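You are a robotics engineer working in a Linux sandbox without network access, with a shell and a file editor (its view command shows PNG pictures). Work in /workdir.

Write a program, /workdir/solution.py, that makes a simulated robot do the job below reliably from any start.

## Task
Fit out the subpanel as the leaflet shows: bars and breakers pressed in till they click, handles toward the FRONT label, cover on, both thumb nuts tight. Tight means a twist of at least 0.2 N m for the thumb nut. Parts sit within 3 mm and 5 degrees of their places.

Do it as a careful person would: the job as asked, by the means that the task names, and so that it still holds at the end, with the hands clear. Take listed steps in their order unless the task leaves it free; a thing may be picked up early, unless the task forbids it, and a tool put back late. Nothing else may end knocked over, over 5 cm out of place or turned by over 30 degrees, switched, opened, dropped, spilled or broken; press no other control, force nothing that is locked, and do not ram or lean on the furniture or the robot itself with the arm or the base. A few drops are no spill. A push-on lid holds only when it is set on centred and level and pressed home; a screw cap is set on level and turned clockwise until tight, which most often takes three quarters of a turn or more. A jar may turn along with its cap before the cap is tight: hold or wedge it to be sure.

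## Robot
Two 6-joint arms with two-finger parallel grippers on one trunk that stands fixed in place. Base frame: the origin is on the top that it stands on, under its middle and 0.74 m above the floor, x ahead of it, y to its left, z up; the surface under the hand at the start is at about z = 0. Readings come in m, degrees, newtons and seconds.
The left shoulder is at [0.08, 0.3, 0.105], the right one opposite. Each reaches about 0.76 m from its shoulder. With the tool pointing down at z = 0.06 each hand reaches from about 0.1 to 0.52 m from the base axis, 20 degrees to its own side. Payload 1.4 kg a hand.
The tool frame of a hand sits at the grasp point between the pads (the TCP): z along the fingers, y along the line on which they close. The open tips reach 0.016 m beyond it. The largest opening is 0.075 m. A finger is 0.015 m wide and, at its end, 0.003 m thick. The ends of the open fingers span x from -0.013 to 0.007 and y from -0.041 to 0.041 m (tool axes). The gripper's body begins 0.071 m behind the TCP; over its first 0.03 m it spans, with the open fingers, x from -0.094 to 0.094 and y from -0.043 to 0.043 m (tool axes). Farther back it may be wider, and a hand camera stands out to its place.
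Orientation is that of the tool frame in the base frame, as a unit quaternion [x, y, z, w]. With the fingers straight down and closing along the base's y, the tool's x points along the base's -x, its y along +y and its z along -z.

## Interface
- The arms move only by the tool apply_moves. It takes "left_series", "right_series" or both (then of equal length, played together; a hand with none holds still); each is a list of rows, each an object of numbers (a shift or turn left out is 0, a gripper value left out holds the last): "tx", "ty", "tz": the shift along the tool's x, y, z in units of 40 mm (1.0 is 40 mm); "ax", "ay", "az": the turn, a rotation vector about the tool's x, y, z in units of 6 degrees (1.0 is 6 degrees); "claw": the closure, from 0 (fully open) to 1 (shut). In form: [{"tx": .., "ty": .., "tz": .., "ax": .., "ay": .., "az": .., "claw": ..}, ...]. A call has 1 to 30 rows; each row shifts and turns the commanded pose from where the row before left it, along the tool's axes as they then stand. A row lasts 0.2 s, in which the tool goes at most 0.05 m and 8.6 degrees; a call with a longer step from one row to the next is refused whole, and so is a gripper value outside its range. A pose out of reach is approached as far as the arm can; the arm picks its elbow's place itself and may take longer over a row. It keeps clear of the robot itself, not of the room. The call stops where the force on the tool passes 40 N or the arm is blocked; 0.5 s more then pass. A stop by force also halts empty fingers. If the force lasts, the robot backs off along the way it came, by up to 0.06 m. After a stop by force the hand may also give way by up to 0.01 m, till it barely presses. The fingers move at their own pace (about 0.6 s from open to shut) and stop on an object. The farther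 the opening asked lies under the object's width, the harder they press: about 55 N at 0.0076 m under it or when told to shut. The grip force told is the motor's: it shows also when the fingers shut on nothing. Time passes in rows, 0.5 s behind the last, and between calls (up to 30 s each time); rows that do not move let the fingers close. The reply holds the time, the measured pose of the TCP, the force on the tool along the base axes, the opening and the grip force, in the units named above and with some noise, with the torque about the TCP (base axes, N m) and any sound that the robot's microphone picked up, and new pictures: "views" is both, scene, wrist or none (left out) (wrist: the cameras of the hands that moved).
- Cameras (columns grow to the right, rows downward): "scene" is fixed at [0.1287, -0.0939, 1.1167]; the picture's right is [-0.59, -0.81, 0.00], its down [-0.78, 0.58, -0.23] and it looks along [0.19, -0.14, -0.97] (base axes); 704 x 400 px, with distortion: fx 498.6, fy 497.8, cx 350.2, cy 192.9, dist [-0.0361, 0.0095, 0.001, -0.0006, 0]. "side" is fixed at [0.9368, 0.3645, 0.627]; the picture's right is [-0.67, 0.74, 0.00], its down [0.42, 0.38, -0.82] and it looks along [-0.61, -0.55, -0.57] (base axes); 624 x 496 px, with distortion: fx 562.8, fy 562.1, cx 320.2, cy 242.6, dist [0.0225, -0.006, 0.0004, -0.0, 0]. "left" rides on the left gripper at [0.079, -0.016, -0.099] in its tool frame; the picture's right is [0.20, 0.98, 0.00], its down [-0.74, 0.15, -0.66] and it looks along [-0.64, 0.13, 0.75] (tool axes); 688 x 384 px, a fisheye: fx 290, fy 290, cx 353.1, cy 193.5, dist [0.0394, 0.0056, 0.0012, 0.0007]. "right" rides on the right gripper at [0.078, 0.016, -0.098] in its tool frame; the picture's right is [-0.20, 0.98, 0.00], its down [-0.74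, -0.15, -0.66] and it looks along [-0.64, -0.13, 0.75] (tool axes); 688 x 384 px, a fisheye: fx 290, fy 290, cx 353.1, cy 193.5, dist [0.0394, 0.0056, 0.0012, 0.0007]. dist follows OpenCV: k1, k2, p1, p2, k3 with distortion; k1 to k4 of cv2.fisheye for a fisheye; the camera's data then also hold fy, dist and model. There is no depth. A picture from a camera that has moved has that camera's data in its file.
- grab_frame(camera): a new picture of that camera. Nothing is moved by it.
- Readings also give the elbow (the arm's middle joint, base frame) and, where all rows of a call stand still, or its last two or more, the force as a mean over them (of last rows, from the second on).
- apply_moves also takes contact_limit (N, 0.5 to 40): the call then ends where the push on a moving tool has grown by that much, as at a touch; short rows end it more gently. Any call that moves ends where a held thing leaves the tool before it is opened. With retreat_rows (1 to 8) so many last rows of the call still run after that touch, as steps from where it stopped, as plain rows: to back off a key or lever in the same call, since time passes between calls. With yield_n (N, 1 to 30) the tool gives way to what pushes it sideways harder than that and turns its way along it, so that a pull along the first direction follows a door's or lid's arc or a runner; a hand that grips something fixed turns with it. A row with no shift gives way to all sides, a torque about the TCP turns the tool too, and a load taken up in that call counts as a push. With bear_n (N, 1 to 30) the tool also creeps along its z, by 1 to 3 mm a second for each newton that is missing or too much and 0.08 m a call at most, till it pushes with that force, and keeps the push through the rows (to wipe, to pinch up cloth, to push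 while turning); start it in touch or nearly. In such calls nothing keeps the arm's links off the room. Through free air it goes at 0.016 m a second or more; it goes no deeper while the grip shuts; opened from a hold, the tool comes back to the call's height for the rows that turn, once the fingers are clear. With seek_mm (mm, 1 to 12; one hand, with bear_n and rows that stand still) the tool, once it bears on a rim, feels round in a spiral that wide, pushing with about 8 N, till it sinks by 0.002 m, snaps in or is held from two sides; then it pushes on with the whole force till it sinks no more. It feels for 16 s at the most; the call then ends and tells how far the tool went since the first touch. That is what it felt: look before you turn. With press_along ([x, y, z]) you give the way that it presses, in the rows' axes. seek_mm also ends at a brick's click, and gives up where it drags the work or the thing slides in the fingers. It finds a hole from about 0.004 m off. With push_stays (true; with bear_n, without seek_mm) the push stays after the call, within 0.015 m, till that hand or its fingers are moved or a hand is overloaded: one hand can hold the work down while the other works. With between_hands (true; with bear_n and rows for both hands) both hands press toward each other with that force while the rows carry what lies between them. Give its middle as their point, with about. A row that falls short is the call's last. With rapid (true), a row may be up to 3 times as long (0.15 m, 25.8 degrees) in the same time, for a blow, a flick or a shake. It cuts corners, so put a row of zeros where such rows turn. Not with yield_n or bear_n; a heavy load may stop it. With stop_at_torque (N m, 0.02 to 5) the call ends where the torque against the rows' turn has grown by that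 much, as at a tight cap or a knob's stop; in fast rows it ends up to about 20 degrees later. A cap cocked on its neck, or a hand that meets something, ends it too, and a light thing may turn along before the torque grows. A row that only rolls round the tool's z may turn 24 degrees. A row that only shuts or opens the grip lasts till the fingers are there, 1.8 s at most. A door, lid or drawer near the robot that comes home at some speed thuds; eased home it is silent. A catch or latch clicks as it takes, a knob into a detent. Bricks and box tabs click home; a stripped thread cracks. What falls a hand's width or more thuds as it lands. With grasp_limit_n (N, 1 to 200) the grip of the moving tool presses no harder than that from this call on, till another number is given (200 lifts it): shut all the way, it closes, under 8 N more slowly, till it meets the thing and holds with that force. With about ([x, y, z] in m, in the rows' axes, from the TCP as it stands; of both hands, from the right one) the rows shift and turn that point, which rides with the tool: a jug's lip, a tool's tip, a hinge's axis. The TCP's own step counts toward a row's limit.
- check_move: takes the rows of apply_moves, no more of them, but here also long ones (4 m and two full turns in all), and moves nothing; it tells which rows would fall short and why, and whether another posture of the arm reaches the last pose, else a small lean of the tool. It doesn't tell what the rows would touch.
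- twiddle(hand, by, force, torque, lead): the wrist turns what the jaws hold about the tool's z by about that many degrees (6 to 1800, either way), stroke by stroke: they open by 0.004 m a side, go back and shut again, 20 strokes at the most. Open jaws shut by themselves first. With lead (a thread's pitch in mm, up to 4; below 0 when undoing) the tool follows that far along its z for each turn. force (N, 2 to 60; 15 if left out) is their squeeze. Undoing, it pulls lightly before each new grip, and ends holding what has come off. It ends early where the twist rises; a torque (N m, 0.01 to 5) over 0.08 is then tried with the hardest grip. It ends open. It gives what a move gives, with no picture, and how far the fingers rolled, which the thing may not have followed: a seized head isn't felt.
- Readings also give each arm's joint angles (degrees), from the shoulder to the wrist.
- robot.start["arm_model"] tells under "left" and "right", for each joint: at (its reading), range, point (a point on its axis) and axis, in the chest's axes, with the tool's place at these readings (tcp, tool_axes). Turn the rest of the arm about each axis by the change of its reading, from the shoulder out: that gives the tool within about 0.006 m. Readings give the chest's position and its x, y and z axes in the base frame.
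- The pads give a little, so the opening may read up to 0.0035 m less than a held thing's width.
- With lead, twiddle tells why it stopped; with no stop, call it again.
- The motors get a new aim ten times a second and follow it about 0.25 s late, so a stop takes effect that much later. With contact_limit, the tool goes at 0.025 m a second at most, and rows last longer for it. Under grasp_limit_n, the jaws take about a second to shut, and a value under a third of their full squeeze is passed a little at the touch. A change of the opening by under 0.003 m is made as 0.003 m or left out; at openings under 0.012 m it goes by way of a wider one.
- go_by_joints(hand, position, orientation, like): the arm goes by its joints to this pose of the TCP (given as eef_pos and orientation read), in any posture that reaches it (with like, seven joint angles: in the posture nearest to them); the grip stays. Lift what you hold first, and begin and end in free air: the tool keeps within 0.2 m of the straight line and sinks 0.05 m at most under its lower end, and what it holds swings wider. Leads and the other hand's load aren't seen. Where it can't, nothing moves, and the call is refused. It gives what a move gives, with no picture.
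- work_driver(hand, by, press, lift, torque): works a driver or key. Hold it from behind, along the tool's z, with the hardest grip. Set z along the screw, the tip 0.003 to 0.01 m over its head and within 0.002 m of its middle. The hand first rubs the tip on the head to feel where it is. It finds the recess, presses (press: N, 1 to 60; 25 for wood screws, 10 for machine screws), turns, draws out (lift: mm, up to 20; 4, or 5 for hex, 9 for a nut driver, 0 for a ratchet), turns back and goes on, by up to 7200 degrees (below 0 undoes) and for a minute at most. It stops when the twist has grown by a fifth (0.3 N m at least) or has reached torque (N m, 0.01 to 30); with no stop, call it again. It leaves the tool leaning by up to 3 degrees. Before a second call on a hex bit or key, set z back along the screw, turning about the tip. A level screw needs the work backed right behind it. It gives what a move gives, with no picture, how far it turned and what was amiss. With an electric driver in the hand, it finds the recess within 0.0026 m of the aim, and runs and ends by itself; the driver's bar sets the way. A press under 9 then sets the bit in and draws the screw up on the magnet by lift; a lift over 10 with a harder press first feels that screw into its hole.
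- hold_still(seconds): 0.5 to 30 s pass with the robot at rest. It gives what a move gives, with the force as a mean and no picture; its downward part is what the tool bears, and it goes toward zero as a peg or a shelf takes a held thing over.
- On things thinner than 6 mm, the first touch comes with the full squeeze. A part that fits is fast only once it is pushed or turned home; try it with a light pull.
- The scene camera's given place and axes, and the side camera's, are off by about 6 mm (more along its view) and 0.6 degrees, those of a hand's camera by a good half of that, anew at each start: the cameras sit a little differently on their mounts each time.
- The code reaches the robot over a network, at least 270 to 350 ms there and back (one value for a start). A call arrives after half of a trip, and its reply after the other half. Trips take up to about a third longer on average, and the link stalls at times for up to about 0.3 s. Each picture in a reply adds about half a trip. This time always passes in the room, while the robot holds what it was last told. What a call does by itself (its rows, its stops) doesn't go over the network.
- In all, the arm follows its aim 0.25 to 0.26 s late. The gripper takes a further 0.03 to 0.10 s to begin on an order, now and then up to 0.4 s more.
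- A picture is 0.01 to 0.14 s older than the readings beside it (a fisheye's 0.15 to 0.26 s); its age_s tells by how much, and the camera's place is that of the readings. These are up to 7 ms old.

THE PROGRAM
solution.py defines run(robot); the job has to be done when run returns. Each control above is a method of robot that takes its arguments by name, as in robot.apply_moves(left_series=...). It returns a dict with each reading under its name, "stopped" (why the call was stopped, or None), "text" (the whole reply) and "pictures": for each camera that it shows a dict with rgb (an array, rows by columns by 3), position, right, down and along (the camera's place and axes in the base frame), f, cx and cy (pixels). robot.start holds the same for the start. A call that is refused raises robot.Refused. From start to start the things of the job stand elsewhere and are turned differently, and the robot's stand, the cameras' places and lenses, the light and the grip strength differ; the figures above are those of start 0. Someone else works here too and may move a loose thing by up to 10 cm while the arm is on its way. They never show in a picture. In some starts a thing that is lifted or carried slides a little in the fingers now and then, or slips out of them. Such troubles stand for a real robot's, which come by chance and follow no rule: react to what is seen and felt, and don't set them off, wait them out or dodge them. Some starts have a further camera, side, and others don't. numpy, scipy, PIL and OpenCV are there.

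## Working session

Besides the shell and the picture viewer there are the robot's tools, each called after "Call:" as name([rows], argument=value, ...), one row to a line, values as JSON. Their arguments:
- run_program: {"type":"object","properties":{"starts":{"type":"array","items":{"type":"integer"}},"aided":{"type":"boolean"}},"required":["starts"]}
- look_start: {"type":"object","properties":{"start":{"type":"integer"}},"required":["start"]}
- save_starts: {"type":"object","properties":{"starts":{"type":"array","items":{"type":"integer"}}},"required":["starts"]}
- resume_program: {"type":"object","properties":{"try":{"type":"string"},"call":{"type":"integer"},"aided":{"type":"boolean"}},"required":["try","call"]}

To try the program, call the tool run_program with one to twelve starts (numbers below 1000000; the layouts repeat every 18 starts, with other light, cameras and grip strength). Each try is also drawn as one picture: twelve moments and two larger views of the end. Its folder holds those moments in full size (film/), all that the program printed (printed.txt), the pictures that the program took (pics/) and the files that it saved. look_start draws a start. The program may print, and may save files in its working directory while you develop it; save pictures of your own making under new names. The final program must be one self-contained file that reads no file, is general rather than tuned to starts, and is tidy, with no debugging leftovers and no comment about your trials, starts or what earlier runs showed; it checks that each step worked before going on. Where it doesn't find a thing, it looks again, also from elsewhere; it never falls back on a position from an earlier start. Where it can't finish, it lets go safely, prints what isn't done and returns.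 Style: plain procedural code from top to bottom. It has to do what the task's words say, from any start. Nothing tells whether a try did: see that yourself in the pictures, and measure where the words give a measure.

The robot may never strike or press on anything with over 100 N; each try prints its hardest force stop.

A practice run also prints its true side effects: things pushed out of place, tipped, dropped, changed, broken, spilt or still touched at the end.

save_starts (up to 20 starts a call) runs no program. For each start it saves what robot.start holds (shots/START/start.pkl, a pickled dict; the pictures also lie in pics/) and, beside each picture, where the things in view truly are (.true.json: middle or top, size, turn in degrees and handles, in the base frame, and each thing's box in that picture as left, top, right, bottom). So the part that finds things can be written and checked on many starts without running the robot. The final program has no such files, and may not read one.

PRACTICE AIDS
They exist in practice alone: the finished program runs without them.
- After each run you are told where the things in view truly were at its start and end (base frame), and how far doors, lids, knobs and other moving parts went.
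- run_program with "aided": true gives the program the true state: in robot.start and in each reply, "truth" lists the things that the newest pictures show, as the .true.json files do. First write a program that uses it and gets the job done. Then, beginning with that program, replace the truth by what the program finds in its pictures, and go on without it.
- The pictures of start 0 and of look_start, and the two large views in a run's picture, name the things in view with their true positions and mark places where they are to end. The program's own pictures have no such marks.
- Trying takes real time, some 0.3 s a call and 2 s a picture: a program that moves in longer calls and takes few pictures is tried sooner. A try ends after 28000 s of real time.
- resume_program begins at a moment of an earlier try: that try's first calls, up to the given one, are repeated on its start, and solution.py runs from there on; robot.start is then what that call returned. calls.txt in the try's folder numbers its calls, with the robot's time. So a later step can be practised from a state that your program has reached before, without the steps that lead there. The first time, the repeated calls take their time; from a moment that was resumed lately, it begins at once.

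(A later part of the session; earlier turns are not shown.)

```bash
cd /workdir && cat src/65_*.py src/70_*.py
```

```text
# ---------------------------------------------------------------- finding things

POLE = np.array([-0.02, 0.0])


def stances_for(kind):
    """The poses in which a thing can rest on the table, the usual ones first."""
    turns = [np.eye(4)]
    if kind in PAINT:
        turns += [spin(Y, 90), spin(Y, -90), spin(X, 90), spin(X, -90)]
    elif kind in BARS:
        turns += [spin(X, 90), spin(X, 180), spin(Y, 90), spin(Y, -90)]
    elif kind == "nut":
        turns += [spin(X, 180), spin(X, 90)]
    corners = [transform(turn, SHAPES[kind]["points"]) for turn in turns]
    return [shift(*-(c.max(0) + c.min(0))[:2] / 2, -c[:, Z].min()) @ turn for turn, c in zip(turns, corners)]


def levelled(pose, stance):
    """The pose flat on the table, in this stance, that is nearest to a pose."""
    level = pose @ inv(stance)
    return shift(*level[:2, 3]) @ spin(Z, np.degrees(np.arctan2(level[1, 0], level[0, 0]))) @ stance


def is_round(kind, pose):
    """Whether a thing that rests so looks the same however it is turned on the table."""
    return kind == "nut" and abs(pose[Z, Z]) > 0.7


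STANCES = {kind: stances_for(kind) for kind in SHAPES}


def misfit(seen, colour):
    """From 0 to 1: how unlike a colour, in light or shade, are the colours seen (relative to the table's)."""
    wanted = np.asarray(colour, np.float32) / np.float32(TABLE)
    light, wanted_light = seen.mean(-1, keepdims=True), wanted.mean(-1, keepdims=True)
    tint, wanted_tint = (seen - light) / (light + 0.15), (wanted - wanted_light) / (wanted_light + 0.15)
    share = (tint * wanted_tint).sum(-1, keepdims=True) / ((wanted_tint ** 2).sum(-1, keepdims=True) + 1e-6)
    off_tint = norm(tint - np.clip(share, 0.55, 1.3) * wanted_tint, axis=-1)
    lighter = np.log((light + 0.1) / (wanted_light + 0.1))
    off_light = np.maximum(-lighter - 0.65, (lighter - 0.25) * (wanted_light < 0.5))[..., 0]
    return np.clip(np.maximum((off_tint - 0.08) / 0.22, off_light / 0.3), 0, 1)


def robot_spheres(camera):
    """Centres, in the camera's frame, and radii of spheres that cover the robot, save the camera's own hand."""
    spheres = [(*POLE, 0.02, 0.065)]
    for hand, arm in arms.items():
        chain = [link[:3, 3] for link in arm["parent"]["pose"] @ np.array(links(hand, arm["joints"]))]
        spheres += [(x, 0.3 * SIDE[hand] + y, 0, 0.035) for x in (0.025, 0.06) for y in np.linspace(-0.09, 0.09, 7)]
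        joints = [chain[0] * (1, 1, 0), *chain[1:5]][:4 if camera["parent"] is arm else 5]
        spheres += [(*p, 0.06) for a, b in zip(joints, joints[1:]) for p in np.linspace(a, b, 7)]
        if camera["parent"] is not arm:
            spheres += [(*p, 0.025) for p in transform(where(arm), hand_points(hand, arm["width"])[::2])]
    spheres = np.array(spheres)
    centres = transform(inv(where(camera)), spheres[:, :3])
    outside = norm(centres, axis=1) > 1.2 * spheres[:, 3]
    return centres[outside], spheres[outside, 3]


def compare(picture, camera, without=()):
    """Set a picture against what is known: for each pixel, its colour and how far that is unexplained."""
    height, width = picture["rgb"].shape[:2]
    pixels = np.stack(np.meshgrid(np.arange(width), np.arange(height)), -1).reshape(-1, 2).astype(float)
    rays, scene, eye = sight_lines(picture, pixels), scenery(camera, without), where(camera)
    depth, body, _, colour, _ = cast(scene, rays)
    places = transform(eye, rays * depth[:, None])
    shown = in_picture(picture, pixels, 1) & (np.abs(places[:, :2] - (0.4, 0)) < (0.5, 0.85)).all(1) & (body != 0) & (body != 1)
    for sphere in zip(*robot_spheres(camera)):
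        shown &= ~passes_near(rays, sphere[0][None], sphere[1])[:, 0]
    colours = cv2.GaussianBlur(picture["rgb"].astype(np.float32), (0, 0), 0.7).reshape(-1, 3)
    bare = colours[shown & (body < 0) & (np.abs(places[:, :2] - (0.3, 0)) < (0.25, 0.4)).all(1)]
    bare = bare if len(bare) > 500 else colours
    low, high = np.quantile(bare.sum(1), (0.5, 0.85))
    seen = colours / np.median(bare[(bare.sum(1) >= low) & (bare.sum(1) <= high)], 0)
    odd = misfit(seen, colour * np.where(body < 0, 1.15, 1)[:, None]) * shown
    return {"picture": picture, "camera": camera, "scene": scene, "eye": eye, "size": (height, width), "pixels": pixels,
            "rays": rays, "depth": depth, "body": body, "places": places, "shown": shown, "seen": seen, "odd": odd,
            "merits": {}}


def top_view(shape, stance):
    """Some points of a shape that show from above, their colours, and a ring round it at its foot and top."""
    corners = transform(stance, shape["points"])
    spots = np.random.default_rng(0).uniform(corners.min(0), corners.max(0), (1500, 3))
    eye = shift(z=3.0) @ DOWN
    rays = transform(inv(eye), spots)
    rays /= norm(rays, axis=1, keepdims=True)
    coarse = {"shape": assemble([s for s in shape["solids"] if s["radius"] > 0.006])}
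    depth, body, _, colour, _ = cast({"table": inv(eye), "bodies": [(coarse, inv(eye) @ stance)]}, rays)
    chosen = []
    for paint in np.unique(colour[body == 0], axis=0):
        alike = np.flatnonzero((body == 0) & (colour == paint).all(1))
        chosen += list(alike[:round(np.sqrt(len(alike)) * 0.8)])
    points = transform(eye, rays[chosen] * depth[chosen, None])
    border = np.array([(x, y) for x in (-1, -0.5, 0, 0.5, 1) for y in (-1, -0.5, 0, 0.5, 1) if 0.5 < abs(x * y) + max(abs(x), abs(y)) < 2])
    border = border[np.abs(border).max(1) == 1] * (corners.max(0)[:2] + 0.006)
    rings = [np.c_[border, np.full(len(border), z)] for z in (0, np.median(points[:, Z]))]
    return np.concatenate([points, *rings]), colour[chosen]


def pixel_numbers(view, points):
    """Where points of the base frame fall in a view's arrays; the corner pixel stands for all outside."""
    pixels = np.rint(project(view["picture"], transform(inv(view["eye"]), points))).astype(int)
    return np.where(in_picture(view["picture"], pixels, 1), pixels @ (1, view["size"][1]), 0)


def busy(view):
    """From 0 to 1: how much fine detail each pixel has that no known thing or plain colour accounts for."""
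    light = view["seen"].mean(1).reshape(view["size"]).astype(np.float32)
    size = max(1.5, 0.0035 * view["picture"]["f"] / view["eye"][Z, 3])
    soft = cv2.GaussianBlur(light, (0, 0), size)
    detail = cv2.GaussianBlur(np.abs(light - soft) / (soft + 0.1), (0, 0), size / 2)
    taken = ((view["body"] >= 0) | (view["odd"] > 0.9) | ~view["shown"]).reshape(view["size"]).astype(np.uint8)
    taken = cv2.dilate(cv2.morphologyEx(taken, cv2.MORPH_OPEN, np.ones((2 * int(size) + 1,) * 2)), np.ones((int(4 * size) | 1,) * 2))
    return np.clip(detail / 0.06, 0, 1).ravel() * (taken == 0).ravel()


def merit(view, colour):
    """For each pixel, how much speaks for a new surface of this colour there."""
    colour = tuple(colour)
    if colour not in view["merits"]:
        news = busy(view) if colour == SILVER else view["odd"]
        view["merits"][colour] = (news - 1.6 * misfit(view["seen"], colour)) * view["shown"]
    return view["merits"][colour]


def rough_scores(view, guess, poses):
    """How well the colours seen suit a guess's top view at each of these poses: 1 at best."""
    points, colours = guess["top"]
    numbers = pixel_numbers(view, transform(poses, points).reshape(-1, 3)).reshape(len(poses), -1).T
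    inside = sum(merit(view, colour)[row] for colour, row in zip(colours, numbers))
    around = np.maximum(merit(view, guess["main colour"])[numbers[len(colours):]], 0).reshape(2, -1, len(poses))
    return inside / len(guess["telling"]) - 0.8 * around.min(0).mean(0)


def guesses_for(view, kind, shape, stance, places):
    """The places and turns at which a thing in this stance might lie, judged by colour alone."""
    points, colours = top_view(shape, stance)
    telling = np.flatnonzero((misfit(colours / TABLE, TABLE) > 0.5) | (kind == "silver") & (colours == SILVER).all(1))
    anchor = telling[norm(points[telling, :2], axis=1).argmin()]
    guess = {"kind": kind, "shape": shape, "stance": stance, "top": (points, colours), "telling": telling,
             "main colour": np.median(colours[telling], 0)}
    anchors = np.c_[places, np.full(len(places), points[anchor, Z])]
    places = places[merit(view, colours[anchor])[pixel_numbers(view, anchors)] > 0.4]
    if not len(places):
        return []
    count = 1 if is_round(kind, stance) else 72 if shape["radius"] > 0.1 else 36
    turns = spin(Z, np.arange(count) * 360 / count) @ shift(*-points[anchor, :2])
    scores = np.array([rough_scores(view, guess, shift(*places.T) @ turn) for turn in turns])
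    guesses = []
    for quarter in np.array_split(np.arange(count), min(count, 4)):
        best, turn = scores[quarter].max(0), quarter[scores[quarter].argmax(0)]
        for _ in range(14):
            i = best.argmax()
            if best[i] > 0.25:
                guesses.append({**guess, "pose": shift(*places[i]) @ turns[turn[i]], "score": best[i]})
                best[norm(places - places[i], axis=1) < 0.02] = 0
    return guesses


def cover_up(view, shape, pose):
    """The pixels at which a shape with this pose in the camera would show, with its depth and colour there."""
    near = np.flatnonzero(passes_near(view["rays"], transform(pose, shape["middle"])[None], shape["radius"])[:, 0])
    depth, body, part, colour, _ = cast({**view["scene"], "bodies": [({"shape": shape}, pose)]}, view["rays"][near])
    colour[shape["radii"][part] * view["picture"]["f"] < 3 * depth] = shape["solids"][0]["colour"]
    shows = (body == 0) & (depth < view["depth"][near]) & view["shown"][near]
    return near[shows], depth[shows], colour[shows], shows.sum() / max((body == 0).sum(), 1)


def try_guess(view, guess):
    """Fit a guess's edges, then reckon how much of the picture it explains. None if too little of it shows."""
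    pose = guess["pose"] @ guess["stance"]
    turn = 0.01 if is_round(guess["kind"], pose) else 3 if guess["shape"]["radius"] > 0.1 else 6
    prior = on_table(pose, 3.5, turn) + spread(1.5, 1.5, 1.5, 0.7, 0.7, 0.7)
    fit = fit_pose(view["picture"], view["scene"], guess, inv(view["eye"]) @ pose, prior)
    if not fit:
        return None
    pixels, depth, colour, share = cover_up(view, guess["shape"], fit["pose"])
    if share < 0.65:
        return None
    wrong = misfit(view["seen"][pixels], colour)
    return {**guess, **fit, "pixels": pixels, "depth": depth, "wrong": wrong, "share": share,
            "gain": (view["odd"][pixels] - wrong).sum(), "telling": misfit(colour / TABLE, TABLE).sum()}


def is_convincing(view, found):
    """Whether a find fits well enough, the better the odder its stance, and stands clear of the known things."""
    shape, pose = found["shape"], levelled(view["eye"] @ found["pose"], found["stance"])
    needed = {"enclosure": 0.42, "cover": 0.55, "silver": 0.7}.get(found["kind"], 0.66) + 0.12 * (likelihood(found) == 0)
    if found["kind"] in ("enclosure", "cover", "silver"):
        coloured = found["wrong"].mean() < 0.35
    else:
        coloured = found["gain"] > 0.4 * found["telling"]
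    core = 0.7 * shape["points"] + 0.3 * shape["middle"]
    under = map_things()[cells(transform(pose, core))]
    return found["support"] > needed and coloured and np.mean(under > 0.004) < 0.25


def identify(view, kind, pose):
    """Breakers differ only on top: the colour, and the turn from this pose in the camera, that suit the picture best."""
    options = [(kind, 0)] + [(other, turn) for other in PAINT for turn in (0, 180)
                             if kind in PAINT and (other == "green") == (kind == "green")]
    gains = []
    for other, turn in options:
        pixels, _, colour, _ = cover_up(view, SHAPES[other], pose @ spin(Z, turn))
        gains.append((view["odd"][pixels] - misfit(view["seen"][pixels], colour)).sum())
    gains[0] += 5 + 0.002 * len(pixels)
    return options[np.argmax(gains)]


def adopt(view, found):
    """Add a find to the known things, set flat on the table, and mark its pixels as explained."""
    kind, turn = identify(view, found["kind"], found["pose"])
    pose = levelled(view["eye"] @ found["pose"], found["stance"]) @ spin(Z, turn)
    thing = next((t for t in things if t["kind"] == kind and t["lost"] and not t["seated"]), None)
    if thing is None:
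        thing = new_frame(None, pose, MODEL_ERROR, kind=kind, shape=SHAPES[kind], lost=True, seated=False, failures=[])
        things.append(thing)
    reset_frame(thing, None, pose, on_table(pose, 8, 0.01 if is_round(kind, pose) else 3))
    for other in things:
        other["lost"] &= other is not thing and not (other["parent"] is thing and other["seated"])
    room["ground"].append(pose[:2, 3])
    sight(view["picture"], view["camera"], thing)
    view["scene"] = scenery(view["camera"])
    for key, values in (("odd", found["wrong"]), ("depth", found["depth"]), ("body", len(things) + 1)):
        view[key][found["pixels"]] = values
    view["merits"] = {}
    return thing


def loose_parts():
    return [t for t in things if not t["lost"] and not t["seated"] and t["kind"] != "enclosure"]


def missing_kinds():
    """A kind for each thing of the job whose place is not known."""
    kinds = [seat["kind"] for seat in seats if not seat["part"]] + ["enclosure"] * (not enclosure())
    for part in loose_parts():
        if part["kind"] in kinds:
            kinds.remove(part["kind"])
    return kinds


def enclosure():
    return next((t for t in things if t["kind"] == "enclosure" and not t["lost"]), None)


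def places_around(middle, reach, step):
    spans = [np.arange(m - r, m + r, step) for m, r in zip(middle, np.broadcast_to(reach, 2))]
    return np.stack(np.meshgrid(*spans), -1).reshape(-1, 2)


def all_guesses(view, kinds, places):
    return [guess for kind in sorted(set(kinds)) for stance in STANCES[kind]
            for guess in guesses_for(view, kind, SHAPES[kind], stance, places)]


def likelihood(guess):
    """Parts mostly stand upright, sometimes lie on a side, and only seldom rest otherwise."""
    x, y, z = np.abs(guess["stance"][Z, :3])
    on_side = x if guess["kind"] in PAINT else y * (guess["kind"] in BARS)
    return 1.0 if guess["stance"][Z, Z] > 0.9 else on_side * 0.5


def promise(guess):
    return guess["score"] + 0.5 * likelihood(guess)


def find(view, kinds, places):
    """Look among these places for missing things of these kinds, the plainest first."""
    guesses = all_guesses(view, set(kinds) & set(missing_kinds()), places)
    for _ in range(20):
        guesses = sorted((g for g in guesses if g["kind"] in missing_kinds() and g["score"] > 0.25), key=promise, reverse=True)
        if not guesses:
            return
        reach = 0.4 * guesses[0]["shape"]["radius"] + 0.006
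        rivals = [g for g in guesses if norm(g["pose"][:2, 3] - guesses[0]["pose"][:2, 3]) < reach][:6]
        guesses = [g for g in guesses if not any(g is rival for rival in rivals)]
        finds = [found for found in (try_guess(view, rival) for rival in rivals) if found]
        size = max([len(found["pixels"]) for found in finds], default=1)
        best = max(finds, key=lambda f: f["gain"] / size + f["support"] + 0.15 * likelihood(f), default=None)
        if best and is_convincing(view, best):
            adopt(view, best)
            for guess in guesses:
                guess["score"] = rough_scores(view, guess, guess["pose"][None])[0]
# ---------------------------------------------------------------- surveying the table

PARKED = np.array([130.0, 10.0, 78.0, 65.0, 0.0, 0.0])
UNSEEN_HEIGHT = 0.15


def parked_joints(arm):
    return PARKED * (SIDE[arm["hand"]], 1, 1, 1, 1, 1)


def is_parked(arm):
    return np.abs(arm["joints"] - parked_joints(arm)).max() < 15


def park(robot, arm):
    """Fold an arm up and swing it aside, out of the other's way and out of the scene camera's sight."""
    if not is_parked(arm):
        travel(robot, arm, tool_at(arm, parked_joints(arm)))


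def take_turn(robot, arm):
    """Clear the table for one arm."""
    for other in arms.values():
        if other is not arm:
            park(robot, other)


def map_clutter(view):
    """Heights to keep above: over what the scene picture shows but no known thing explains, and over the robot's feet."""
    spots = MAP_CORNER + CELL * np.stack(np.indices(MAP_SIZE), -1)
    numbers = pixel_numbers(view, np.pad(spots, ((0, 0), (0, 0), (0, 1))))
    shown, known = view["shown"][numbers], (view["body"] >= 0)[numbers]
    odd = (np.maximum(view["odd"], busy(view))[numbers] > 0.75) & (spots[..., X] > 0.07)
    near_half = np.abs(spots[:, 0, X] - 0.2) < 0.25
    bare = (known | (misfit(view["seen"], np.multiply(TABLE, 1.3)) < 0.3)[numbers]) & shown
    rows = np.flatnonzero(bare[near_half].sum(0) > 0.5 * shown[near_half].sum(0))
    odd[:, :rows.min() + 5] = odd[:, rows.max() - 5:] = False
    odd &= widen(known.astype(np.uint8), 0.014) == 0
    _, pieces, sizes, _ = cv2.connectedComponentsWithStats(odd.astype(np.uint8))
    odd &= (sizes[:, cv2.CC_STAT_AREA] * CELL ** 2 > 1.5e-4)[pieces]
    solid_parts = 1 - widen(1 - widen(odd.astype(np.uint8), 0.026), 0.026)
    inward = cv2.distanceTransform(solid_parts, cv2.DIST_L2, 3) * CELL
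    heights = np.minimum(0.09 + 1.5 * inward, 0.3) * solid_parts
    heights = np.maximum(heights, UNSEEN_HEIGHT * (~shown & (spots[..., X] > 0.25)))
    feet = [np.c_[circle(0.06, 12) + POLE, np.full(12, 0.6)]]
    for hand in SIDE:
        feet += [np.c_[circle(0.03, 12) + shoulder(hand)[:2], np.full(12, 0.14)],
                 box((0, 90), 300 * SIDE[hand] + np.array([-105, 105]), (0, 12), BLACK)["points"]]
    room["fixed"] = np.maximum(heights, draw_blocks(feet)).astype(np.float32)
    _, _, sizes, middles = cv2.connectedComponentsWithStats(solid_parts)
    view["specks"] = MAP_CORNER + CELL * middles[sizes[:, 2:4].max(1) * CELL < 0.13, ::-1]


def overview(robot):
    """Park both arms and take in the whole table from the scene camera."""
    for arm in arms.values():
        park(robot, arm)
    picture = robot.grab_frame(camera="scene")["pictures"]["scene"]
    for thing in things:
        if not thing["lost"]:
            sight(picture, cameras["scene"], thing)
    view = compare(picture, cameras["scene"])
    find(view, ["enclosure"], places_around((0.35, 0), (0.3, 0.65), 0.01))
    find(view, ["cover"], places_around((0.35, 0), (0.3, 0.65), 0.005))
    map_clutter(view)
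    return view


def viewpoint(arm, place, roll):
    """A clear pose of the tool that aims at a place from about a hand's length, as upright as can be; or None."""
    points = load_points(arm, 0.075)
    outward = place[:2] - shoulder(arm["hand"])[:2]
    heading = spin(Z, np.degrees(np.arctan2(outward[1], outward[0])))
    leans, turns, gaps = (a.ravel() for a in np.meshgrid(np.arange(0.0, 56, 4), (0, -30, 30, -60, 60), (0.11, 0.14, 0.18)))
    poses = shift(*place[:2], 0.02) @ heading @ spin(Y, -leans) @ spin(Z, roll + turns) @ DOWN @ shift(z=-gaps)
    joints = joints_for(arm, poses)
    clear = headroom(widen(height_map(), 0.025), poses, points) > 0.015
    clear &= self_clearance(arm, joints, points) > 0.02
    cost = np.where(clear & (room_in_joints(joints) > 2), leans + np.abs(turns) / 3 + 200 * gaps, np.inf)
    return poses[cost.argmin()] if np.isfinite(cost.min()) else None


def visit(robot, arm, place, roll):
    """Take a picture of a place with a hand's camera; None if the arm can't get there."""
    pose = viewpoint(arm, place, roll)
    if pose is None or find_way(arm, pose) is None:
        return None
    take_turn(robot, arm)
    travel(robot, arm, pose, claw=None if arm["holds"] else 0.0)
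    return look(robot, arm)[0]


def inspect(robot, place, roll):
    """Look for missing things around a place with a hand's camera."""
    for arm in sorted(arms.values(), key=lambda a: norm(place - shoulder(a["hand"])[:2])):
        picture = visit(robot, arm, place, roll)
        if picture:
            find(compare(picture, cameras[arm["hand"]]), missing_kinds(), places_around(place, 0.15, 0.004))
            return


def calibrate(robot):
    """Let each arm see the enclosure from three sides, which tells the filter how that arm errs."""
    for hand, arm in arms.items():
        for along, roll in ((0.1, 0), (0.05, 60), (0.12, -60)):
            visit(robot, arm, transform(where(enclosure()), (-SIDE[hand] * along, 0, 0)), roll)


def list_leads(view, comb):
    """Places worth a look, the likeliest first, each with the kind expected there or None.

    They are where the scene picture suggests a missing thing, where one was lost and, to comb the table, everywhere.
    """
    middle = where(enclosure())[:2, 3] if enclosure() else np.array([0.3, -0.1])
    guesses = all_guesses(view, missing_kinds(), places_around((0.33, 0), (0.28, 0.7), 0.005))
    last_seen = [(where(t)[:2, 3], t["kind"]) for t in things if t["lost"] and not t["seated"]]
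    leads = [(g["pose"][:2, 3], g["kind"], g["score"]) for g in guesses]
    leads += [(place, None, 1.0) for place in view["specks"]] + [(place, kind, 0.2) for place, kind in last_seen]
    if comb:
        leads += [(place, None, 0.8 * ~view["shown"][pixel_numbers(view, [[*place, 0.0]])[0]])
                  for place in places_around(middle + (0.05, 0.06), (0.19, 0.42), 0.125)]
    doubts = [3 * max(norm(place - middle), 0.33) - score - any(norm(place - p) < 0.13 for p, _ in last_seen)
              + 0.5 * sum(norm(place - p) < 0.07 for p in room["in vain"]) for place, _, score in leads]
    return [leads[k][:2] for k in np.argsort(doubts)]


def survey(robot):
    """Find whatever is missing: follow the scene camera's leads with a hand's camera, then comb the table."""
    for part in loose_parts():
        part["lost"] = not is_held(part) and not any(s["kind"] == part["kind"] and not s["part"] for s in seats)
    view = overview(robot)
    if enclosure() and not room["calibrated"]:
        calibrate(robot)
        room["calibrated"] = True
    for attempt, roll in enumerate((0, 60, -60)):
        if not missing_kinds():
            break
        visited = []
        for place, kind in list_leads(view, comb=attempt > 0):
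            missing, known = missing_kinds(), [where(part)[:2, 3] for part in loose_parts()]
            fresh = all(norm(place - p) > 0.07 for p in visited) and all(norm(place - p) > 0.03 for p in known)
            if fresh and len(visited) < 10 + 8 * attempt and (kind in missing if kind else missing):
                inspect(robot, place, roll)
                visited.append(place)
                if missing_kinds() == missing:
                    room["in vain"].append(place)
        view = overview(robot)
    room["surveyed"] = True
```

```bash
cd /workdir && cat src/75_*.py src/90_*.py
```

```text
# ---------------------------------------------------------------- planning
# A part goes to its seat at once where one grasp suits both ends. Else it is first set down, turned,
# tipped up or nearer, as often as it takes.

BAR_CORNER = np.array([0.04, 0.0049, 0.0])
SKEWS = np.array([0.0, -6, 6, -12, 12, -18, 18])
PINCH = shift(z=0.011)  # where the fingertips bear, in the tool frame
STOP_COST = 1.2


def is_due(part):
    """Whether a part belongs to the leaflet's first unfinished step."""
    step = min(seat["step"] for seat in seats if not seat["done"])
    return any(seat["kind"] == part["kind"] and seat["step"] == step for seat in seats)


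def tipped(goal, pitch, roll, inset=(0, 0, 0), yaw=0.0):
    """A bar's pose in the enclosure, tipped up about its leading corner, which lies so far inside and above its place."""
    signs = goal["corner"]
    corner = BAR_CORNER * signs
    return (goal["seat"]["pose"] @ shift(*corner + np.multiply(inset, (0, 0, 1) - signs))
            @ spin(Z, yaw * signs[X] * signs[Y]) @ spin(Y, pitch * signs[X]) @ spin(X, -roll * signs[Y])
            @ shift(*-corner) @ goal["turn"])


def way_in(goal):
    """Poses in the enclosure through which a part has to pass."""
    pose, kind = goal["pose"], goal["seat"]["kind"]
    if kind in BARS:
        return [pose, tipped(goal, 6, 15), tipped(goal, 6, 15, (0, 0, 0.02))]
    if kind == "nut":
        return [shift(z=0.025) @ pose, pose @ spin(Z, -120)]
    return [pose, shift(z=0.06 if kind in PAINT else 0.03) @ pose]


def seat_goals(part):
    """The open seats for a part, each with every turn in which it may sit there.

    A bar may go in with either end first; the signs of its leading corner say which. That corner faces the breakers.
    """
    turns = {"nut": range(0, 360, 30), "brass": (0, 180), "silver": (0, 180)}.get(part["kind"], (0,))
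    if part["kind"] == "cover":
        turns = (180 * ((inv(where(enclosure())) @ where(part))[X, X] < 0),)
    return [{"seat": seat, "turn": spin(Z, turn), "pose": seat["pose"] @ spin(Z, turn),
             "corner": np.array([end, -np.sign(seat["pose"][Y, 3]), 0.0])}
            for seat in seats if seat["kind"] == part["kind"] and not seat["part"]
            for turn in turns for end in ((1, -1) if part["kind"] in BARS else (1,))]


def resting_places(part):
    """Poses in which a part could be set down: on free spots among places where things have been seen to stand."""
    ground = np.array(room["ground"] + [shoulder(hand)[:2] for hand in SIDE])
    table = widen(draw_blocks([np.c_[ground, np.ones(len(ground))]]), 0.03) > 0
    clearance = cv2.distanceTransform((table & (height_map(part) == 0)).astype(np.uint8), cv2.DIST_L2, 5) * CELL
    spots = places_around((0.33, 0), (0.2, 0.7), 0.01)
    reach = np.min([norm(spots - shoulder(hand)[:2], axis=1) for hand in SIDE], 0)
    merits = np.minimum(clearance[cells(spots)], 0.09) - norm(spots - where(part)[:2, 3], axis=1) / 20
    merits[(clearance[cells(spots)] < part["shape"]["radius"] + 0.008) | (reach < 0.15) | (reach > 0.45)] = -1
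    for other in loose_parts():
        merits[(norm(spots - where(other)[:2, 3], axis=1) < 0.13) & is_due(other) & (not is_due(part))] = -1
    chosen = []
    while len(chosen) < 30 and merits.max() > -1:
        chosen.append(spots[merits.argmax()])
        merits[norm(spots - chosen[-1], axis=1) < 0.045] = -1
    return np.array([shift(*spot) @ spin(Z, yaw) @ stance for spot in chosen for yaw in range(0, 360, 20)
                     for stance in STANCES[part["kind"]]]).reshape(-1, 4, 4)


def obstacles(part):
    """Height maps with ever wider margins, each with the cost of cutting into it."""
    heights = height_map(part)
    return [(widen(heights, margin), price) for margin, price in ((0.003, np.inf), (0.007, 0.8), (0.014, 0.3))]


def tool_costs(arm, poses, points, maps, elbow_room=0.015):
    """What it costs to have the hand at these poses: more where it is cramped, infinite where it can't be."""
    costs = np.where(np.abs(poses[:, Z, Y]) < 0.35, np.arccos(np.clip(-poses[:, Z, Z], -1, 1)) / 2, np.inf)
    costs[poses[:, Z, 3] + (poses[:, Z, :3] @ points.T).min(1) < 0.001] = np.inf
    fine = np.flatnonzero(np.isfinite(costs))
    if len(fine):
        joints = joints_for(arm, poses[fine])
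        spare = room_in_joints(joints)
        costs[fine] += np.where(spare > 1.5, 0.008 * np.maximum(12 - spare, 0) ** 2, np.inf)
        fine, joints = fine[spare > 1.5], joints[spare > 1.5]
        spare = self_clearance(arm, joints, points) - elbow_room
        costs[fine] += np.where(spare > 0, 70 * np.maximum(0.02 - spare, 0), np.inf)
        for heights, price in maps:
            gaps = np.minimum(headroom(heights, poses[fine], points), arm_headroom(arm, joints, heights))
            costs[fine[gaps < 0.001]] += price
    return costs


def table_costs(arm, grasp, poses, maps):
    """What it costs to take up or set down a part at each of these poses with a grasp."""
    return tool_costs(arm, poses @ grasp["pose"], hand_points(arm["hand"], grasp["opening"]), maps)


def seat_costs(arm, grasp, goals, maps):
    """What it costs to put a part into each of these seats with a grasp."""
    if not grasp["final"] or not goals:
        return np.full(len(goals), np.inf)
    poses = where(enclosure()) @ np.array([way_in(goal) for goal in goals])
    points = hand_points(arm["hand"], grasp["width"])
    costs = tool_costs(arm, poses.reshape(-1, 4, 4) @ grasp["pose"], points[points[:, Z] < -0.03], maps, -0.005)
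    reach = norm(poses[:, 0, :2, 3] - shoulder(arm["hand"])[:2], axis=1)
    tried = [penalty(goal["seat"], arm, grasp) for goal in goals]
    return costs.reshape(len(goals), -1).max(1) + 2 * np.abs(reach - 0.25) + tried


def penalty(subject, arm, grasp):
    """What speaks against an arm and a grasp, where they have failed with this part or seat before."""
    return sum(0.3 * (hand == arm["hand"]) * (1 + 2 * (number == grasp["number"])) for hand, number in subject["failures"])


def skewed(grasp):
    """The grasp, and the same with the fingers leaning sideways, which reaches farther."""
    return grasp["pose"] @ PINCH @ spin(X, SKEWS) @ shift(z=-np.abs(SKEWS) * 1e-4) @ inv(PINCH)


def is_thin(grasp):
    """Whether shutting the fingers rolls a part into line with them."""
    return grasp["width"] < 0.02


def prospects(part, maps, at_once):
    """What is left to do with a part: from each way of holding it, with or without a stop, and from each resting place."""
    goals = seat_goals(part)
    ways = [(arm, grasp) for arm in arms.values() for grasp in GRASPS[part["kind"]] if grasp["final"] or not at_once]
    places = np.zeros((0, 4, 4)) if at_once else resting_places(part)
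    resting = np.array([table_costs(arm, grasp, places, maps) for arm, grasp in ways])
    onward = seating = np.array([seat_costs(arm, grasp, goals, maps).min(initial=np.inf) for arm, grasp in ways])
    for _ in range(4):
        from_places = STOP_COST + (resting + onward[:, None]).min(0)
        stopping = (resting + from_places).min(1, initial=np.inf)
        onward = np.minimum(seating, stopping)
    return {"ways": ways, "seating": seating, "stopping": stopping, "places": places, "from places": from_places}


def plan_for(part, at_once):
    """The cheapest way to begin with a part: its arm, its grasp, and how the fingers lean."""
    maps = obstacles(part)
    ahead = prospects(part, maps, at_once)
    totals = []
    for (arm, grasp), seating, stopping in zip(ahead["ways"], ahead["seating"], ahead["stopping"]):
        straight = (is_thin(grasp) | (np.abs(SKEWS) < 10)) & is_due(part)
        totals.append(table_costs(arm, {**grasp, "pose": skewed(grasp)}, where(part), maps) + np.abs(SKEWS) / 12
                      + penalty(part, arm, grasp) + 0.3 * is_parked(arm) + np.where(straight, min(seating, stopping), stopping))
    way, skew = np.unravel_index(np.argmin(totals), np.shape(totals))
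    arm, grasp = ahead["ways"][way]
    return {"cost": np.min(totals), "part": part, "arm": arm, "grasp": grasp, "approach": skewed(grasp)[skew]}


def choose_plan(parts):
    """The plan to follow next for one of these parts; None if no hand can get at any of them."""
    for at_once, limit in ((True, STOP_COST + 0.3), (False, np.inf)):
        best = min((plan_for(part, at_once) for part in parts), key=lambda plan: plan["cost"], default=None)
        if best and best["cost"] < limit:
            return best
    return None


def grasp_in_use(arm):
    """The grasp as the part truly lies in the fingers; it is final only if it is close to one that is."""
    pose = inv(arm["holds"]["pose"])
    misses = [np.hypot(*np.divide(apart(pose, grasp["pose"]), (0.008, 14))) for grasp in GRASPS[arm["holds"]["kind"]]]
    nearest = GRASPS[arm["holds"]["kind"]][np.argmin(misses)]
    return {**nearest, "pose": pose, "final": nearest["final"] and min(misses) < 1}


def choose_goal(arm):
    """Where to take the held part: a seat with its turn, or else a pose on the table."""
    part, grasp = arm["holds"], grasp_in_use(arm)
    goals, maps = seat_goals(part) if is_due(part) else [], obstacles(part)
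    costs = seat_costs(arm, grasp, goals, maps)
    if costs.min(initial=np.inf) > STOP_COST:
        ahead = prospects(part, maps, at_once=False)
        stops = table_costs(arm, grasp, ahead["places"], maps) + np.minimum(ahead["from places"], 50)
        goals += [{"seat": None, "pose": place} for place in ahead["places"]]
        costs = np.r_[costs, stops]
    return goals[costs.argmin()] if np.isfinite(costs.min(initial=np.inf)) else {"seat": None, "pose": part["taken from"]}


# ---------------------------------------------------------------- the job

PATIENCE = 14  # moves in a row that may pass without a part getting into its seat


def next_plan():
    """A plan for a part that is due or, if no hand can get at one, for a part that stands in the way; or None."""
    due = [part for part in loose_parts() if is_due(part)]
    others = [part for part in loose_parts() if not is_due(part) and part["kind"] != "cover"]
    near = [part for part in others if any(apart(where(part), where(d))[0] < 0.11 for d in due)]
    return choose_plan(due) or choose_plan(near)


def deliver(robot, arm):
    """Take the held part to its seat, or set it down so that it is easier to fetch for that."""
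    goal = choose_goal(arm)
    if not goal["seat"]:
        set_down(robot, arm, goal["pose"])
        return
    goal["seat"]["failures"].append((arm["hand"], grasp_in_use(arm)["number"]))
    if goal["seat"]["kind"] == "nut":
        start_nut(robot, arm, goal)
        tighten(robot, arm, goal["seat"])
    else:
        fit_in(robot, arm, goal)


def advance(robot):
    """Do the next thing that the job needs."""
    if not room["surveyed"] or not enclosure():
        survey(robot)
    if not enclosure():
        raise Setback("the enclosure is not found")
    loose_nuts = [seat for seat in seats if seat["part"] and not seat["done"]]
    if loose_nuts:
        tighten(robot, return_to_nut(robot, loose_nuts[0]), loose_nuts[0])
        return
    if not any(arm["holds"] for arm in arms.values()):
        plan = next_plan()
        if plan is None:
            for part in loose_parts():
                part["lost"] = is_due(part)
            room["surveyed"] = False
            raise Setback("no part that is due is found within reach")
        pick(robot, plan)
    deliver(robot, next(arm for arm in arms.values() if arm["holds"]))


def draw_back(robot):
    """Get the hands clear of whatever they were working on."""
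    for arm in arms.values():
        if not is_parked(arm):
            move(robot, arm, arm["joints"], load=UNLOADED)
            if not arm["holds"]:
                send(robot, arm, [], claw=claw_for(arm["width"] + 0.012), still=2, grasp_limit_n=FULL_GRIP)
            lift(robot, arm, max(0.02, 0.13 - where(arm)[Z, 3]))
            if arm["holds"]:
                look(robot, arm, [arm["holds"]])


def attempt(robot, action, *arguments):
    """Carry out an action and tell whether it went through."""
    try:
        action(robot, *arguments)
    except (Setback, robot.Refused) as trouble:
        print("Setback:", trouble)
        return False
    return True


def work(robot):
    idle = 0
    while idle < PATIENCE and not all(seat["done"] for seat in seats):
        done = sum(seat["done"] for seat in seats)
        if not attempt(robot, advance):
            attempt(robot, draw_back)
        idle = 0 if sum(seat["done"] for seat in seats) > done else idle + 1


def run(robot):
    set_up(robot.start)
    seats[:] = list_seats()
    room["fixed"] = np.full(MAP_SIZE, UNSEEN_HEIGHT, np.float32)
    for hand, arm in arms.items():
        sight(robot.start["pictures"][hand], cameras[hand], arm)
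    work(robot)
    for arm in arms.values():
        if arm["holds"]:
            attempt(robot, set_down, arm, arm["holds"]["taken from"])
        attempt(robot, park, arm)
    undone = [seat["kind"] for seat in seats if not seat["done"]]
    print("Not done: " + ", ".join(undone) if undone else "The subpanel is fitted out.")
```

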